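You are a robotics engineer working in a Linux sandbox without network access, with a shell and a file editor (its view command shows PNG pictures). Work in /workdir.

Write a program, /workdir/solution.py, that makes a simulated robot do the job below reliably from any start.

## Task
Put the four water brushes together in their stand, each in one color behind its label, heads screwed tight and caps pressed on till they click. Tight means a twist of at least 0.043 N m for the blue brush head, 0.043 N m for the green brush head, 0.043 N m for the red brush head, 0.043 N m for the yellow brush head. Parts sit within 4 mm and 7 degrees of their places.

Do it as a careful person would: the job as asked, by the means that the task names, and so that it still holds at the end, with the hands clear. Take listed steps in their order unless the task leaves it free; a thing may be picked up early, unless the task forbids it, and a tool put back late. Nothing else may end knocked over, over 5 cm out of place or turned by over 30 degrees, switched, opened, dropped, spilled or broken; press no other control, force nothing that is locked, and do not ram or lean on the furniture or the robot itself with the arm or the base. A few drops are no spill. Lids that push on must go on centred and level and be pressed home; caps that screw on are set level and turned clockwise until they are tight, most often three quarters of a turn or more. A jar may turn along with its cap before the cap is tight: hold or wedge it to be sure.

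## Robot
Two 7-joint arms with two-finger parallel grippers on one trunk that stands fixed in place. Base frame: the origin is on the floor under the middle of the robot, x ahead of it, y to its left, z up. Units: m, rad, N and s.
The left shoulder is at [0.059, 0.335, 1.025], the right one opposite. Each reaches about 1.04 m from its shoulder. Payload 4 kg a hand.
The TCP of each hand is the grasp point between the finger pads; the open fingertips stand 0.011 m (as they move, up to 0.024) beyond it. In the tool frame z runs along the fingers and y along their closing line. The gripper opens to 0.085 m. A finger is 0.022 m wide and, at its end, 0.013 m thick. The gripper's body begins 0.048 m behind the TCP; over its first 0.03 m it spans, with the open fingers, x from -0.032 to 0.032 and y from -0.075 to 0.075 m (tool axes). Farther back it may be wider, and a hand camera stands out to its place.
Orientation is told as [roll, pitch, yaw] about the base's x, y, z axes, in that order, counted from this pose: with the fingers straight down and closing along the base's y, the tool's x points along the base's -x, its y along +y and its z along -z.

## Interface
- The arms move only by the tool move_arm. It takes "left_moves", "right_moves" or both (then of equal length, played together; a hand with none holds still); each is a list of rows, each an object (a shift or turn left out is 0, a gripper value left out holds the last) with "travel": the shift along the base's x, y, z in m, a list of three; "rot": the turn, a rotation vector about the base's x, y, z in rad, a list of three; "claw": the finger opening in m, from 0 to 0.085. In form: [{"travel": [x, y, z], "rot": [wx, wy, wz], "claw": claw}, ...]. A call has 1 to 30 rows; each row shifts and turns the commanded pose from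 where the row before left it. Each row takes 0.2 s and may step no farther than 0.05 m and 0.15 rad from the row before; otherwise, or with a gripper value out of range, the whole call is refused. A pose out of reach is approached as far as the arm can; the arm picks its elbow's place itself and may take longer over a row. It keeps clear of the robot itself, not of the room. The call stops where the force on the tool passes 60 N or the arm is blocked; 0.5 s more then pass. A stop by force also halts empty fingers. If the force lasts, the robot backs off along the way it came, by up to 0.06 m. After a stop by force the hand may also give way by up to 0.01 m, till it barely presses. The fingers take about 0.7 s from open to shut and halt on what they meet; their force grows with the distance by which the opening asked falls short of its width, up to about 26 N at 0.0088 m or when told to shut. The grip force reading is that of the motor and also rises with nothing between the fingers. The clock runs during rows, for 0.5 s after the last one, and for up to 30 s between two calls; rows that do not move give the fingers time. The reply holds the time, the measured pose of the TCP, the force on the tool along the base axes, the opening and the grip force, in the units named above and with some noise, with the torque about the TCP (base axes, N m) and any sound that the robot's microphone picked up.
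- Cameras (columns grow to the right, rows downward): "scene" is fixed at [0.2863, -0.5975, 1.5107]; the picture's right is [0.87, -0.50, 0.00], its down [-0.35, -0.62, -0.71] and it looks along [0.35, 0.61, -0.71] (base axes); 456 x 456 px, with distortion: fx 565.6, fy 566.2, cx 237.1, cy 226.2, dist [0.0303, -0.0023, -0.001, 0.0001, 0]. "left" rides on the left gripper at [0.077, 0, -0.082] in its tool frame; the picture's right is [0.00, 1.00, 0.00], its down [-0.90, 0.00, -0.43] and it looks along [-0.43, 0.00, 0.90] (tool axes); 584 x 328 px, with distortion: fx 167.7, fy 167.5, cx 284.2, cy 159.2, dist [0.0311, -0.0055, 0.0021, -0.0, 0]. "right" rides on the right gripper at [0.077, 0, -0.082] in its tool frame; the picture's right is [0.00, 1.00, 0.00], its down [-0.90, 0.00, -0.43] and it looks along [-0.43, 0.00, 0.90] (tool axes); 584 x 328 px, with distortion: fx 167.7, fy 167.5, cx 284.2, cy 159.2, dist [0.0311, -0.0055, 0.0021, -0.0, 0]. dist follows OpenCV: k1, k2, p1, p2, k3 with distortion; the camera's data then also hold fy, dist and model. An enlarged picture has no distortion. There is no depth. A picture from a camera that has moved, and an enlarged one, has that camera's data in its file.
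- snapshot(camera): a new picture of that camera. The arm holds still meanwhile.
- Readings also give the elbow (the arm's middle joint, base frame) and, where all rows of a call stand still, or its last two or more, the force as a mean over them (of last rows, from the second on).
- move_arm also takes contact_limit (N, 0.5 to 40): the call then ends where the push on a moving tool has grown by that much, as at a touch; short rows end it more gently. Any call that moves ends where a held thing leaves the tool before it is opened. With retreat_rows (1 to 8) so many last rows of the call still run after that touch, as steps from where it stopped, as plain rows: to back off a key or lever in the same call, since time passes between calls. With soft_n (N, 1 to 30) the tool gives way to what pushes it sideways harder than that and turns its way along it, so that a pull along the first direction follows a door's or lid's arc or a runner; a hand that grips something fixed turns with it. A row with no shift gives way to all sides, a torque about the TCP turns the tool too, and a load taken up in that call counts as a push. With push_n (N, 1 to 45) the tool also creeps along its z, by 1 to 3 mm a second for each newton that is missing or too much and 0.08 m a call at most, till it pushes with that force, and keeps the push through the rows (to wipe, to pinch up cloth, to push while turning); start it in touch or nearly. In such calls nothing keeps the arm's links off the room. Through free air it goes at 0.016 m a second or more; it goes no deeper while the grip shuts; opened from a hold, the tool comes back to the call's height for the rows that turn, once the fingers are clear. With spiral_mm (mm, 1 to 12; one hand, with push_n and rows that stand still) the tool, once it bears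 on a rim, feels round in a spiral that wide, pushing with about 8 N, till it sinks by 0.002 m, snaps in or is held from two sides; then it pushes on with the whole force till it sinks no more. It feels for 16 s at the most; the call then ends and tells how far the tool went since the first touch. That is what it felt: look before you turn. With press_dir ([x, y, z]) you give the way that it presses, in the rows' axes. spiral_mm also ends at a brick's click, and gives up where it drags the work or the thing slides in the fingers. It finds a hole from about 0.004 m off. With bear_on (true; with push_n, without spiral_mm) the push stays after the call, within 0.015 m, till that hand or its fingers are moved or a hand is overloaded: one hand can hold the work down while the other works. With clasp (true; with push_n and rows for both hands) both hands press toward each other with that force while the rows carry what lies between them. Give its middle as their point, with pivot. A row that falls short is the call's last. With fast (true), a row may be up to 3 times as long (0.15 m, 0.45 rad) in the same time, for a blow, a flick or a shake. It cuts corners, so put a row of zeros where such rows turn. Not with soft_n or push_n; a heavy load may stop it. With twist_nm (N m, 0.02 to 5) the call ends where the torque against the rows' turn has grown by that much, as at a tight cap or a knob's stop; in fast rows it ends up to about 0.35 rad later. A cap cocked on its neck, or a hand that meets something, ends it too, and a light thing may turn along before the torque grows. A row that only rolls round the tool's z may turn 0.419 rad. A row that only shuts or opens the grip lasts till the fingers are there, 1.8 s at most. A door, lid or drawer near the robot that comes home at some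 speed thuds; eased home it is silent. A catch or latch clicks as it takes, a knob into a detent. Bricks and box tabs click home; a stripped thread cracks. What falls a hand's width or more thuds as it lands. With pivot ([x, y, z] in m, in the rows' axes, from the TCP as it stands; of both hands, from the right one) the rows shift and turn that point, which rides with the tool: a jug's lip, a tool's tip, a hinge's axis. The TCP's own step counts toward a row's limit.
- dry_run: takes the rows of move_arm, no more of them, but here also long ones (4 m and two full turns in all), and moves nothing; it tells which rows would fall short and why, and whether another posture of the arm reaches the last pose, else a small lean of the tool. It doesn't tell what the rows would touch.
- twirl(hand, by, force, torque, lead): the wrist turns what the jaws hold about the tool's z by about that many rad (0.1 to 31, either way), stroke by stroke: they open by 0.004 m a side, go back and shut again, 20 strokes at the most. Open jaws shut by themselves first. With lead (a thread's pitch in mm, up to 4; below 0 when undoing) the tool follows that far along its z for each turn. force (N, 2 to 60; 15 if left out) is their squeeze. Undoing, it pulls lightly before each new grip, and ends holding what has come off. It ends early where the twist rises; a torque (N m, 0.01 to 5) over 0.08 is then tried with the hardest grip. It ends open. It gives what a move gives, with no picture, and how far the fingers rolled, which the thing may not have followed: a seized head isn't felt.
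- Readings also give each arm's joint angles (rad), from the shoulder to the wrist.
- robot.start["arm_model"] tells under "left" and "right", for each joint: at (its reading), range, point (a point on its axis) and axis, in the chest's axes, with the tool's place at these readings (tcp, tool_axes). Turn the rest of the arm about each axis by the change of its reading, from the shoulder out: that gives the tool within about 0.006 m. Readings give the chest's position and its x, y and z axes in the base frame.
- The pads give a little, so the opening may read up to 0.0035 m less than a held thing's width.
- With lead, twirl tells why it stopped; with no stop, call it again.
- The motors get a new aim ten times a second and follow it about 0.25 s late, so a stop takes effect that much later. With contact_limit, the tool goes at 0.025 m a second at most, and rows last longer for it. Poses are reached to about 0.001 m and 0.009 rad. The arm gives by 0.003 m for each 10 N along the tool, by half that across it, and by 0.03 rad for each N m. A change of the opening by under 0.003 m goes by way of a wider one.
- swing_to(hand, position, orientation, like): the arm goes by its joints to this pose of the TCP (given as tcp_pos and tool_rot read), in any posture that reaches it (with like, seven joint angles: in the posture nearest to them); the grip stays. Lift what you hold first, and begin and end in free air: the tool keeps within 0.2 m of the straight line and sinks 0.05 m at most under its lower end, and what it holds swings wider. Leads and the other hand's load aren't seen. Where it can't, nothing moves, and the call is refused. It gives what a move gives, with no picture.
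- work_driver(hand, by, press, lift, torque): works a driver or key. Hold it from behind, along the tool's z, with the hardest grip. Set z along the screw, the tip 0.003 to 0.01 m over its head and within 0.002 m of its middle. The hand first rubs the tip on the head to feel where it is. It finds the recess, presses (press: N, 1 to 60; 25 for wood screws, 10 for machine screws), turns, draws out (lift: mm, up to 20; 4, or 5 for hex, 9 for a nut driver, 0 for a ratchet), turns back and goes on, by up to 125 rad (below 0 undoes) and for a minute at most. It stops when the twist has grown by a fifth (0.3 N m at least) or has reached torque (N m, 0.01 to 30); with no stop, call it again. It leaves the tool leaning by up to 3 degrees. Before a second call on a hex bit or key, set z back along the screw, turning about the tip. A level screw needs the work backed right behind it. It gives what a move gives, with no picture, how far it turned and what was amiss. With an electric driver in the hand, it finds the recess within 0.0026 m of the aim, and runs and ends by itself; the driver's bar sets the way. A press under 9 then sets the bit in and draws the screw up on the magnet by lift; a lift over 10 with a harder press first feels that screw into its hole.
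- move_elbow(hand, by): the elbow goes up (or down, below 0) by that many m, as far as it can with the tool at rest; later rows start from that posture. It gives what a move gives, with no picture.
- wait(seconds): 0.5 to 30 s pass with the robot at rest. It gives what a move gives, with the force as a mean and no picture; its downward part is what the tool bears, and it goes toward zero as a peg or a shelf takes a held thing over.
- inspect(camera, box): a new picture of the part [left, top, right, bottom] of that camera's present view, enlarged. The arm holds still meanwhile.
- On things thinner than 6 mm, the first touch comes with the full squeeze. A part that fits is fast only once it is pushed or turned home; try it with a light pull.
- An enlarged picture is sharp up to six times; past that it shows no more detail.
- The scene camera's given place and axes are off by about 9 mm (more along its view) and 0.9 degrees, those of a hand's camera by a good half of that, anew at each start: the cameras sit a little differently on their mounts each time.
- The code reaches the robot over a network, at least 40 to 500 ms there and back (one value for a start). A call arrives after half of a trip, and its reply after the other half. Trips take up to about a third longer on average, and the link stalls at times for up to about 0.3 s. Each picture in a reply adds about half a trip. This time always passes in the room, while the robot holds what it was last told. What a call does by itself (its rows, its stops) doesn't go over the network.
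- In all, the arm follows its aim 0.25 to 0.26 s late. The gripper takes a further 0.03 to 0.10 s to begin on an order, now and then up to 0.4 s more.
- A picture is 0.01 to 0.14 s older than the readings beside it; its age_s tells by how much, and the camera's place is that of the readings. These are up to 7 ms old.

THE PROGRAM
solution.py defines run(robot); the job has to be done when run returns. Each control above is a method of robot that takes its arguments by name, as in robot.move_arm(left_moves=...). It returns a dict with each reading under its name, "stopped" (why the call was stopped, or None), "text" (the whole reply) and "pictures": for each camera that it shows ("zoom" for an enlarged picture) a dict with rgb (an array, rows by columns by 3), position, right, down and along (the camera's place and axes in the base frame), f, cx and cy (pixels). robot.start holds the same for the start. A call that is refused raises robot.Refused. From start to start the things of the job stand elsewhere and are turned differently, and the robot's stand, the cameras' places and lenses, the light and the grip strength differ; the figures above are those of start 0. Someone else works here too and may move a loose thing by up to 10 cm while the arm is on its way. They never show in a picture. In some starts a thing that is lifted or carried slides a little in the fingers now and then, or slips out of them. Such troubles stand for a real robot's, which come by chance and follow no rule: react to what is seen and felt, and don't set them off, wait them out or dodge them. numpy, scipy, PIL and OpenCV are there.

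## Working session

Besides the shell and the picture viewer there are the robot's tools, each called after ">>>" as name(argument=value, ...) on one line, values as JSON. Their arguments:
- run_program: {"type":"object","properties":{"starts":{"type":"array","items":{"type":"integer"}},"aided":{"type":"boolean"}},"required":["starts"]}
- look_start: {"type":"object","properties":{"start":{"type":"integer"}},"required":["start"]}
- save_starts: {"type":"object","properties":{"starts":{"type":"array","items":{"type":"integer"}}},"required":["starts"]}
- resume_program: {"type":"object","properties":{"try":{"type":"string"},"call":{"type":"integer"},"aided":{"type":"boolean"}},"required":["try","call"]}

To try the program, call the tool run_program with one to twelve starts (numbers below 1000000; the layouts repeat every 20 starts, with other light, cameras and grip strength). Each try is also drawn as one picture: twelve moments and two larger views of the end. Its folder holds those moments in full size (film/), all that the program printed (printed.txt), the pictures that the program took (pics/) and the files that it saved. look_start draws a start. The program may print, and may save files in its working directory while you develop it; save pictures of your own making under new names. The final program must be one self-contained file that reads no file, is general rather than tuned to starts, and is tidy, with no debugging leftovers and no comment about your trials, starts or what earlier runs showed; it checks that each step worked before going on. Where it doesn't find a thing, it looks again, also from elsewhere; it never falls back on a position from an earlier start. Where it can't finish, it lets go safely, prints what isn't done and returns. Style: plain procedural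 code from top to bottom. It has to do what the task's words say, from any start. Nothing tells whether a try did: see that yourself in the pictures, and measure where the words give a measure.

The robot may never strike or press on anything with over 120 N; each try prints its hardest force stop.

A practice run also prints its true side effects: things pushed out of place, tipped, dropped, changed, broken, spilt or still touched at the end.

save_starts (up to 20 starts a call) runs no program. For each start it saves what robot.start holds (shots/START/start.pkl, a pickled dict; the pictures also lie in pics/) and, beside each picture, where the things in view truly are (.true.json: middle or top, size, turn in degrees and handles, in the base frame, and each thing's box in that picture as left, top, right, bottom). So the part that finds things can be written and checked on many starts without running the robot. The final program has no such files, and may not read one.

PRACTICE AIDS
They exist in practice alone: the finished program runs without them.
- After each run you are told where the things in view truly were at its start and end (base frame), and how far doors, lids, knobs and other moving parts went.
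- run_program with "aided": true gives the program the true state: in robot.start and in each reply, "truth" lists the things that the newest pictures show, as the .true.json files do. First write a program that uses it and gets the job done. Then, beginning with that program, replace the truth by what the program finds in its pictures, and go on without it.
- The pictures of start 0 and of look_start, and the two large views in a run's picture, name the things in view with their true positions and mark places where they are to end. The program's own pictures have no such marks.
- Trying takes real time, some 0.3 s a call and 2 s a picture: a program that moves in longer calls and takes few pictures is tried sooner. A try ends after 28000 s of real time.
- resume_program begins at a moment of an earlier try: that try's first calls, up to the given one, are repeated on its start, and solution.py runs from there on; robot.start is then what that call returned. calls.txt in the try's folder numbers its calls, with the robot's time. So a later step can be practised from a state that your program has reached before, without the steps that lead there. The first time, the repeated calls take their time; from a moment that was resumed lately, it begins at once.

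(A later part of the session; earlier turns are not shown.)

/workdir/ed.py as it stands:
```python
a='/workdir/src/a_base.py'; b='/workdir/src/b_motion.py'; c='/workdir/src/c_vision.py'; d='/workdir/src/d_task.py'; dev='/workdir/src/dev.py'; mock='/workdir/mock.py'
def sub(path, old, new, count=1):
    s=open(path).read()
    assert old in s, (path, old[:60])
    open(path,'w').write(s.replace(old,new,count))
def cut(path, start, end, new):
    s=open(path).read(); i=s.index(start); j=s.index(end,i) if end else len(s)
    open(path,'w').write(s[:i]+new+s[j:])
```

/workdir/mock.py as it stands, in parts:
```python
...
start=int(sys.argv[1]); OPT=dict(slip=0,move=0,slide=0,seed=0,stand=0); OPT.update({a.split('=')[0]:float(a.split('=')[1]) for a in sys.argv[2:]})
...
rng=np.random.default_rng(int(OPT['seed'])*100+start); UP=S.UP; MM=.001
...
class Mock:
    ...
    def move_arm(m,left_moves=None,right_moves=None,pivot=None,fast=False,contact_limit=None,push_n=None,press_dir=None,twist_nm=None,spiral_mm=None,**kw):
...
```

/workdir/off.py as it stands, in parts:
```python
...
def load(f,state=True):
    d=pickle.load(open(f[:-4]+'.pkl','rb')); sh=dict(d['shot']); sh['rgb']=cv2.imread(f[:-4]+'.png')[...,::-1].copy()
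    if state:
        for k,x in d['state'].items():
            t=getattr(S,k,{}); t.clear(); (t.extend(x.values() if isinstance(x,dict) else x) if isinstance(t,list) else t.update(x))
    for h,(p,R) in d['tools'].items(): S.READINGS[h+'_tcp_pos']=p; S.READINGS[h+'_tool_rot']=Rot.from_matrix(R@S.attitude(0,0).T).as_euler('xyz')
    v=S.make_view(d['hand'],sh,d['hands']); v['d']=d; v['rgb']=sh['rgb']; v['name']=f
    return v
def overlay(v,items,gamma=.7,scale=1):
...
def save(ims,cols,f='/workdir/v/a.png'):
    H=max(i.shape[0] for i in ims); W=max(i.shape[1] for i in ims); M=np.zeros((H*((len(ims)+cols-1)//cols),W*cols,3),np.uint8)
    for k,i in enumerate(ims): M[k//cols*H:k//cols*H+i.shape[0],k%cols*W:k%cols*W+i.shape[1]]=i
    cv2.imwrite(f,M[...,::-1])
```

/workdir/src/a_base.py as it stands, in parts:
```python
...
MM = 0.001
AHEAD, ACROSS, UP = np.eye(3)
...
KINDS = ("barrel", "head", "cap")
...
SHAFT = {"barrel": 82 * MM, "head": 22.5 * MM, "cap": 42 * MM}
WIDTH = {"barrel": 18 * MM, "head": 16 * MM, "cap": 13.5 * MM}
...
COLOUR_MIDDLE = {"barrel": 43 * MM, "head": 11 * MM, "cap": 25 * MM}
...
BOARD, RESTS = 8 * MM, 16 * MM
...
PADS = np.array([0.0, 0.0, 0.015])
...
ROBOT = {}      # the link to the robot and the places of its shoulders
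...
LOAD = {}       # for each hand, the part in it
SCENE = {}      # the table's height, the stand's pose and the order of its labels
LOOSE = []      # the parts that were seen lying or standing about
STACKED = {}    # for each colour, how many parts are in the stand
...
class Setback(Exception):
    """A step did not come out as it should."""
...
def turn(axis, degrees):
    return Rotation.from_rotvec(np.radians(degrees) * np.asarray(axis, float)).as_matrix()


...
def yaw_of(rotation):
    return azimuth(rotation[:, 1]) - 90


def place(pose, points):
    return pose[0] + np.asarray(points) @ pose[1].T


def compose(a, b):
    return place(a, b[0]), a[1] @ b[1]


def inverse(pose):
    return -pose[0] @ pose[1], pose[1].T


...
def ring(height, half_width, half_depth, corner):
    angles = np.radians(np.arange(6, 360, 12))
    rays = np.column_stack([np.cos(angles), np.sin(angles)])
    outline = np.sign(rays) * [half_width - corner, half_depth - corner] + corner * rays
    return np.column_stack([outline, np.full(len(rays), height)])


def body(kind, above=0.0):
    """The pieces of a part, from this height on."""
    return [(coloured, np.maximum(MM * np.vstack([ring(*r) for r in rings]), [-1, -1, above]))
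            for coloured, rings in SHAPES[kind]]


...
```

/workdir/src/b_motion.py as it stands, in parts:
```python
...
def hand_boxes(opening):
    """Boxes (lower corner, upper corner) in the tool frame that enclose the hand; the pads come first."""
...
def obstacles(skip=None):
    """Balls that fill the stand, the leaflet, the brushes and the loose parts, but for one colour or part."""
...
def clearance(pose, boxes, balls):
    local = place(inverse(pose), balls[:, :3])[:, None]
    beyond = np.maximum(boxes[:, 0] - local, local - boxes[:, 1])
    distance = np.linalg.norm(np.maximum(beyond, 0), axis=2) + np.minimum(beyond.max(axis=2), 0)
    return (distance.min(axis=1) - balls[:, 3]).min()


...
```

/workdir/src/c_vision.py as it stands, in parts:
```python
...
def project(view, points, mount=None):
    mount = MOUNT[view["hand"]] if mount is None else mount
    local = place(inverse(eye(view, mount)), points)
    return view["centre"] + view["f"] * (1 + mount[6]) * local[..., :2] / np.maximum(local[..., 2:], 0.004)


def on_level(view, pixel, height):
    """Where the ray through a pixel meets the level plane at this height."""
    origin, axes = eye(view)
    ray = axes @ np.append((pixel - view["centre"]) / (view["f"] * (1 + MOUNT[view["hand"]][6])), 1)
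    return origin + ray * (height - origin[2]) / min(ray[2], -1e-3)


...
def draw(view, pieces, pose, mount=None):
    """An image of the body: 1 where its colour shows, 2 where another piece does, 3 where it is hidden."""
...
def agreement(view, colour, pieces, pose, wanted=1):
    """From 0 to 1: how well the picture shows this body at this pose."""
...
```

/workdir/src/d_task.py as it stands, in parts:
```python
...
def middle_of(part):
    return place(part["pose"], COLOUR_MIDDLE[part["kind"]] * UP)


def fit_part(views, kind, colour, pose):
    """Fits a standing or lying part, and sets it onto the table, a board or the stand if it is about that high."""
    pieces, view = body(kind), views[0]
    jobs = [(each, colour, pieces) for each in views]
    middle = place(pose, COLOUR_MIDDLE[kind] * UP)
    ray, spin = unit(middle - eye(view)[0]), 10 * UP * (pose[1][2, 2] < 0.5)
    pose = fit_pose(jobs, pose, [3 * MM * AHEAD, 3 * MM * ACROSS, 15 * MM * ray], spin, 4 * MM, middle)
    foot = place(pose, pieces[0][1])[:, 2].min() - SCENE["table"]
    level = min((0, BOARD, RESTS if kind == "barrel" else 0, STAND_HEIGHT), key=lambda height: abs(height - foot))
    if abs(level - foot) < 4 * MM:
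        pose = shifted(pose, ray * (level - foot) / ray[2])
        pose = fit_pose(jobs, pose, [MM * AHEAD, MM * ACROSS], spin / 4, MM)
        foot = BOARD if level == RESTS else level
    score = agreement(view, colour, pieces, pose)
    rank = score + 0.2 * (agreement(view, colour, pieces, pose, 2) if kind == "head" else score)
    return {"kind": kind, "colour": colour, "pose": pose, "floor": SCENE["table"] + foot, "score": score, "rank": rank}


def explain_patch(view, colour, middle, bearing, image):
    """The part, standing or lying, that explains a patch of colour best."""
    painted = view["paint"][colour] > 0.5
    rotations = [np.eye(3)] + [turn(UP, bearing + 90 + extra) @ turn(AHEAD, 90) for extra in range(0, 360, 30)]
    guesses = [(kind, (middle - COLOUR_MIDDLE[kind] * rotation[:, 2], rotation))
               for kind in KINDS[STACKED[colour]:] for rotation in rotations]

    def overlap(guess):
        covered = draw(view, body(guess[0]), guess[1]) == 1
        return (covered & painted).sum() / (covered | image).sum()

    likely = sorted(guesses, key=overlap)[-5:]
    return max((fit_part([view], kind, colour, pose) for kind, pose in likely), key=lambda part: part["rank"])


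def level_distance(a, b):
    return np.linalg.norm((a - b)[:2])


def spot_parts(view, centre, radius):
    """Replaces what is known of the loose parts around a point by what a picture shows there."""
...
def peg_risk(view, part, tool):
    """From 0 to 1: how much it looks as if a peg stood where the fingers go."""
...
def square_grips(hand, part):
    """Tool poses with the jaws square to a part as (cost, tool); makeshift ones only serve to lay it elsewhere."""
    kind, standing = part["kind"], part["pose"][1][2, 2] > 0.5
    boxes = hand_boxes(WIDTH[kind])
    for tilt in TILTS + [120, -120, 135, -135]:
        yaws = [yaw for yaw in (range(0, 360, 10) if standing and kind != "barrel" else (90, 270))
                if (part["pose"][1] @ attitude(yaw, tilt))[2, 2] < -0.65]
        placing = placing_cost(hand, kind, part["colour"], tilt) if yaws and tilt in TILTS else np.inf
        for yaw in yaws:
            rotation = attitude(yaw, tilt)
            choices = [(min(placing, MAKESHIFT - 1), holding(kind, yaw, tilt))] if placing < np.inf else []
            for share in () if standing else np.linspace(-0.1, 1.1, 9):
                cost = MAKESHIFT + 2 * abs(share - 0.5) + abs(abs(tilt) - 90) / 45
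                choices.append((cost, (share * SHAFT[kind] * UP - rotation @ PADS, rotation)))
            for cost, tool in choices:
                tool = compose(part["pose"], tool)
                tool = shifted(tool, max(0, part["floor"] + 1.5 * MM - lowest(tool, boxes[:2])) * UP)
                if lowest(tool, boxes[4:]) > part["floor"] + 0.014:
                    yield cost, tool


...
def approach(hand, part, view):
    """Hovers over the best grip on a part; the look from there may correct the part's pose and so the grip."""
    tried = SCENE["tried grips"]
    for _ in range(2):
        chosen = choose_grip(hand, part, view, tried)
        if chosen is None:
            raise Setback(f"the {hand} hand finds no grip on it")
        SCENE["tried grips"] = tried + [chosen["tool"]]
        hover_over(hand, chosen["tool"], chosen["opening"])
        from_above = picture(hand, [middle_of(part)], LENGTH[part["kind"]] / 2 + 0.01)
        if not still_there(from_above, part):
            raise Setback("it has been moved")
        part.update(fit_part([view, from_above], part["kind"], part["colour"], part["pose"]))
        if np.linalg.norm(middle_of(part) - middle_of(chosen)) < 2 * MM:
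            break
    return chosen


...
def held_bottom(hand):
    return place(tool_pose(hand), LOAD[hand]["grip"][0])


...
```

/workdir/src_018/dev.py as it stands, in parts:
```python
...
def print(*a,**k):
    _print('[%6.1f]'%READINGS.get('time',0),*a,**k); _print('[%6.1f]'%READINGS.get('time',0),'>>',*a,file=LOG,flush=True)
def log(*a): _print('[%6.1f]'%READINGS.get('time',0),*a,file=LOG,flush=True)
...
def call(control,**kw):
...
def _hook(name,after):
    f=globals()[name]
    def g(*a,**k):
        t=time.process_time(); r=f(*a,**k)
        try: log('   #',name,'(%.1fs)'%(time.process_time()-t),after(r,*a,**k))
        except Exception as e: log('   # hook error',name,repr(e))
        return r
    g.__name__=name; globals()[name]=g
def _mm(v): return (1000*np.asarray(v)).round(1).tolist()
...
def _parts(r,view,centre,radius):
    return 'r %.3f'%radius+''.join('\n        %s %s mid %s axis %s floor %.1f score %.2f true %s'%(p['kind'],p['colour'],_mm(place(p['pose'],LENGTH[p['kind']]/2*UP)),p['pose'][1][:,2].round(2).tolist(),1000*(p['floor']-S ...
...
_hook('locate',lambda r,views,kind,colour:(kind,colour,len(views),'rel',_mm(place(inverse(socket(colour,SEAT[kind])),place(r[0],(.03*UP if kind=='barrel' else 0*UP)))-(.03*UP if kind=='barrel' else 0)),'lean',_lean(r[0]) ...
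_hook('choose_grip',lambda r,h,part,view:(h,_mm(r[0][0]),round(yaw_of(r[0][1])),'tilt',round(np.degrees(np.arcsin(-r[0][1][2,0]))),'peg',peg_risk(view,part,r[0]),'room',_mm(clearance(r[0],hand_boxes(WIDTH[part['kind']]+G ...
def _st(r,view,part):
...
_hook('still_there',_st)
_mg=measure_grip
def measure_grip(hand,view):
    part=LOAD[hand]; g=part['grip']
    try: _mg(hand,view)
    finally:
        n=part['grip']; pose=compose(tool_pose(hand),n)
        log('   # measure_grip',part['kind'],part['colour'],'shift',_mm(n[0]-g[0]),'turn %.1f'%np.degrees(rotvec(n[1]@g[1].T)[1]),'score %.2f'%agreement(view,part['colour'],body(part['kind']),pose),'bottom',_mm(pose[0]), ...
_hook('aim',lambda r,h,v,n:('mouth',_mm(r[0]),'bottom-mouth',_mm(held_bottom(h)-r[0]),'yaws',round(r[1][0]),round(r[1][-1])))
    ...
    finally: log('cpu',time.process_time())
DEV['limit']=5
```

```bash
cd /workdir; cat > e.py <<'E'
from off import *
ims=[]
for r,n in (('018_start13',56),):
    v0=load(glob.glob(f'runs/{r}/v%03d_*.png'%(n-1))[0]); v1=load(glob.glob(f'runs/{r}/v%03d_*.png'%n)[0])
    pads=S.place(v1['d']['tools'][v1['hand']],S.PADS)
    p=min(S.LOOSE,key=lambda p:S.level_distance(S.middle_of(p),pads)); k=p['kind']
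    for pose in (p['pose'],S.compose(p['pose'],(S.SHAFT[k]*S.UP,S.turn(S.ACROSS,180)))):
        q=S.fit_part([v0,v1],p['kind'],p['colour'],pose)
        for v in (v0,v1): ims.append(overlay(v,[(S.body(k),q['pose'],(0,255,255))],scale=1.4))
save(ims,2)
E
python e.py
```

```text
(no output)
```

View /workdir/v/a.png

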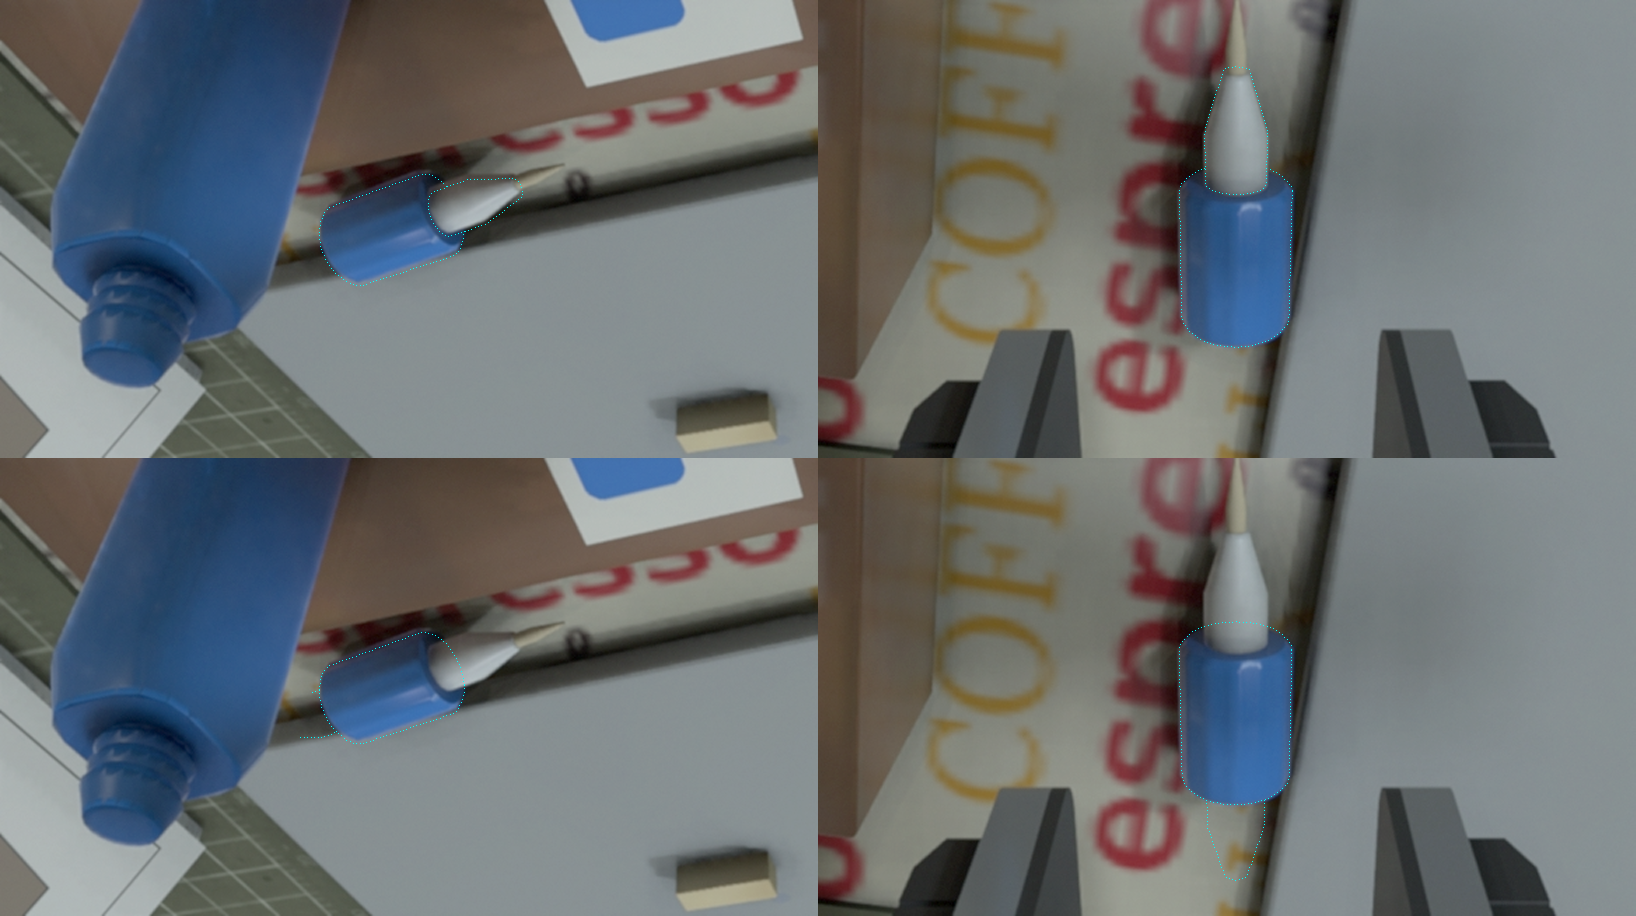

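```bash
cd /workdir; python - <<'E'
from ed import *
sub(d,'''    score = agreement(view, colour, pieces, pose)
    rank = score + 0.2 * (agreement(view, colour, pieces, pose, 2) if kind == "head" else score)
    return {"kind": kind, "colour": colour, "pose": pose, "floor": SCENE["table"] + foot, "score": score, "rank": rank}
''','''    score = np.mean([agreement(each, colour, pieces, pose) for each in views])
    rank = score + 0.3 * np.mean([end_agreement(each, kind, colour, pose) for each in views])
    return {"kind": kind, "colour": colour, "pose": pose, "floor": SCENE["table"] + foot, "score": score, "rank": rank}


def fit_either_way(views, kind, colour, pose):
    """Fits a part; a lying one is also tried with its ends swapped."""
    poses = [pose, compose(pose, (SHAFT[kind] * UP, turn(ACROSS, 180)))][:1 if stands(pose) else 2]
    return max((fit_part(views, kind, colour, each) for each in poses), key=lambda part: part["rank"])
''')
sub(d,'''def fit_part(''','''def stands(pose):
    return pose[1][2, 2] > 0.5


def end_agreement(view, kind, colour, pose):
    """How well a picture shows what tells a part's ends apart: its neck, its ferrule or its ring."""
    pieces = body(kind) if kind == "cap" else body(kind, SHAFT[kind] + 2 * MM)[1:]
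    return agreement(view, colour, pieces, pose, 1 if kind == "barrel" else 2)


def fit_part(''')
sub(d,"10 * UP * (pose[1][2, 2] < 0.5)","10 * UP * (not stands(pose))")
sub(d,'part["pose"][1][2, 2] > 0.5','stands(part["pose"])',9)
sub(d,"part.update(fit_part([view, from_above]","part.update(fit_either_way([view, from_above]")
sub(d,'''        if np.linalg.norm(middle_of(part) - middle_of(chosen)) < 2 * MM:
            break
    return chosen
''','''        if np.linalg.norm(part["pose"][0] - chosen["pose"][0]) < 2.5 * MM:
            return chosen
    raise Setback("it is not to be made out")
''')
sub(d,"""    tried = SCENE["tried grips"]
    for _ in range(2):""","""    tried = SCENE["tried grips"]
    for _ in range(3):""")
E
./build.sh d_task.py; cat surv_test.py; cat > e.py <<'E'
from off import *
import re
for r in sorted(glob.glob('runs/018_*')+glob.glob('runs/017_*')):
    for f in sorted(glob.glob(r+'/v*_fetch_*.png')):
        n=int(re.search(r'/v(\d+)_',f).group(1)); e=glob.glob(r+'/v%03d_examine*.png'%(n-1))
        if not e: continue
        S.SCENE.clear(); v0=load(e[0]); v1=load(f)
        pads=S.place(v1['d']['tools'][v1['hand']],S.PADS)
        p=min(S.LOOSE,key=lambda p:S.level_distance(S.middle_of(p),pads)); k=p['kind']; c=p['colour']; P=S.body(k)
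        if p['pose'][1][2,2]>.5: continue
        R=[S.fit_part([v0,v1],k,c,pose)['rank'] for pose in (p['pose'],S.compose(p['pose'],(S.SHAFT[k]*S.UP,S.turn(S.ACROSS,180))))]
        if R[0]-R[1]<.25 or k!='barrel': print(r[-9:],k,c,np.round(R,2))
E
python e.py
```

```text
from off import *
import time
cv2.setNumThreads(1)
files=sorted(f for p in sys.argv[1:] for f in glob.glob(p))
for f in files:
    v=load(f); S.LOOSE.clear(); T=v['d']['truth']
    centre=S.on_level(v,np.array([292,164.]),.77); t0=time.time()
    found=S.spot_parts(v,centre,.18 if 'survey' in f else .03); out=[]; used=set()
    for c in S.COLOURS:
        for k in S.KINDS[S.STACKED[c]:]:
            t=T.get(f'{c} brush {k}')
            if not t or S.level_distance(np.array(t['centre']),centre)>(.17 if 'survey' in f else .025): continue
            q=S.project(v,np.array(t['centre']))
            if not(0<q[0]<584 and 0<q[1]<328): continue
            near=[(S.level_distance(S.place(p['pose'],S.LENGTH[p['kind']]/2*S.UP),np.array(t['centre'])),i) for i,p in enumerate(found) if p['colour']==c]
            if near and min(near)[0]<.04:
                e,i=min(near); used.add(i); p=found[i]; out.append('%s%s%s %.0f/%.2f'%(c[0],k[0],'' if p['kind']==k else '='+p['kind'],e*1e3,p['score']))
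            else: out.append(f'{c[0]}{k[0]} MISSED')
    print(f[5:].replace('_start','.'),'%.0fs'%(time.time()-t0),'; '.join(out),'| false',['%s%s %.2f'%(p['colour'][0],p['kind'][0],p['score']) for i,p in enumerate(found) if i not in used])
8_start11 cap green [1.03 0.45]
8_start12 barrel red [0.78 0.58]
8_start13 barrel blue [0.6  0.44]
8_start13 barrel green [0.96 0.73]
8_start13 head blue [0.9  0.66]
8_start14 barrel green [0.69 0.45]
8_start14 barrel red [0.74 0.56]
8_start14 barrel yellow [0.6 0.4]
8_start16 barrel red [0.7  1.12]
18_start6 cap red [1.13 0.51]
18_start6 cap red [1.03 0.53]
18_start6 cap red [1.04 0.47]
18_start9 barrel red [0.98 0.76]
18_start9 barrel yellow [0.84 0.59]
```

```bash
cd /workdir; time python surv_test.py 'runs/018_*/v*_survey_*.png' 2>&1 | cut -c1-230
```

```text
018.10/v007_survey_left.png 3s bb 1/0.98; gb 0/0.86; rb 1/0.90; yb 0/0.85 | false []
018.10/v013_survey_right.png 6s bh 5/0.91; bc 1/0.85; gh 4/0.67; gc 1/0.74; rh 6/0.72; rc 1/0.71; yh 4/0.63; yc 9/0.62 | false []
018.11/v007_survey_left.png 4s bb 0/0.96; gb 0/0.92; rb 2/0.90; yb 2/0.90 | false []
018.11/v013_survey_right.png 7s bh 5/0.91; bc 0/0.89; gh 6/0.83; gc 0/0.80; rh 5/0.74; rc 0/0.79; yh 5/0.70; yc MISSED | false ['yh 0.71']
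018.12/v007_survey_left.png 5s bb 1/0.95; gb 1/0.96; rb 1/0.94; yb 1/0.92 | false []
018.12/v013_survey_right.png 6s bh 7/0.82; bc 1/0.73; gh 6/0.71; gc 18/0.75; rh 7/0.79; rc MISSED; yh 6/0.68; yc 22/0.69 | false ['rh 0.75']
018.13/v007_survey_left.png 3s bb 1/0.87; gb 0/0.89; rb 1/0.86; yb 1/0.88 | false []
018.13/v013_survey_right.png 6s bh 0/0.70; bc 0/0.85; gc 0/0.72; rh 3/0.75; rc 0/0.77; yh 1/0.65; yc 7/0.61 | false ['rc 0.40']
018.14/v007_survey_left.png 4s bb 1/0.85; gb 1/0.94; rb 3/0.86; yb 2/0.81 | false []
018.14/v013_survey_right.png 6s bh 5/0.87; bc 2/0.90; gh 6/0.86; gc 2/0.74; rh 6/0.61; rc 9/0.61; yh 5/0.58; yc 10/0.54 | false []
018.14/v039_survey_left.png 1s  | false []
018.14/v040_survey_right.png 6s bh 6/0.88; bc 2/0.81; gh 3/0.75; gc 8/0.77; rh 8/0.60; rc MISSED; yh 4/0.42; yc 11/0.50 | false ['rh 0.69']
018.14/v045_survey_left.png 1s  | false []
018.14/v046_survey_right.png 0s  | false []
018.14/v047_survey_right.png 3s bc 1/0.83; gh 5/0.46; rc MISSED | false ['rh 0.68', 'yh 0.34']
018.14/v050_survey_left.png 0s  | false []
018.15/v007_survey_left.png 4s bb 1/0.97; gb 1/0.92; rb 3/0.90; yb 1/0.93 | false []
018.15/v013_survey_right.png 7s bh 4/0.80; bc 1/0.80; gh 4/0.67; gc 1/0.73; rh 6/0.84; rc 1/0.76; yh 1/0.58; yc 7/0.71 | false []
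018.16/v007_survey_left.png 4s bb 1/0.93; gb 1/0.78; rb 1/0.87; yb 1/0.91 | false []
018.16/v013_survey_right.png 6s bh 3/0.75; bc 1/0.90; gc 1/0.85; rh 4/0.67; rc 9/0.59; yh 0/0.58; yc 1/0.54 | false ['gh 0.45']
018.2/v007_survey_left.png 3s bb 1/0.93; gb 0/0.95; rb 1/0.80; yb 0/0.92 | false []
018.2/v013_survey_right.png 6s bh 5/0.82; bc 0/0.84; gh 7/0.81; gc 1/0.73; rh 6/0.82; rc 1/0.82; yh 5/0.79; yc 10/0.64 | false []
018.3/v007_survey_left.png 4s bb 1/0.93; gb 0/0.89; rb 1/0.92; yb 0/0.88 | false ['rc 0.37']
018.3/v013_survey_right.png 8s bh 3/0.67; bc 1/0.79; gc 7/0.60; rh 4/0.71; rc 1/0.68; yh 4/0.67; yc MISSED | false ['gh 0.67', 'yh 0.71']
018.6/v007_survey_left.png 3s bb 1/0.89; gb 1/0.86; rb 2/0.89; yb 1/0.92 | false []
018.6/v013_survey_right.png 6s bh 3/0.73; bc 1/0.79; gc 1/0.75; rh 4/0.71; rc 1/0.77; yh 0/0.60; yc 6/0.69 | false []
018.6/v052_survey_right.png 8s bc 1/0.68; gc 0/0.72; rh 4/0.80; rc 0/0.66; yh 5/0.70; yc 1/0.75 | false ['gh 0.73', 'rc 0.32']
018.8/v007_survey_left.png 4s bb 1/0.93; gb 0/0.94; rb 0/0.90; yb 0/0.88 | false ['rh 0.35']
018.8/v013_survey_right.png 6s bh 5/0.91; bc 1/0.94; gh 7/0.85; gc 1/0.77; rh 6/0.69; rc 1/0.68; yh 5/0.59; yc MISSED | false ['yh 0.69']
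018.9/v007_survey_left.png 5s bb 1/0.94; gb 1/0.87; rb 1/0.88; yb 0/0.96 | false ['rh 0.35']
018.9/v013_survey_right.png 8s bh 4/0.82; bc 1/0.70; gh 6/0.56; gc 9/0.64; rh 4/0.60; rc 9/0.59; yh 5/0.53; yc MISSED | false ['yh 0.66', 'yh 0.31']
real	2m24.682s
user	2m24.261s
sys	0m0.248s
```

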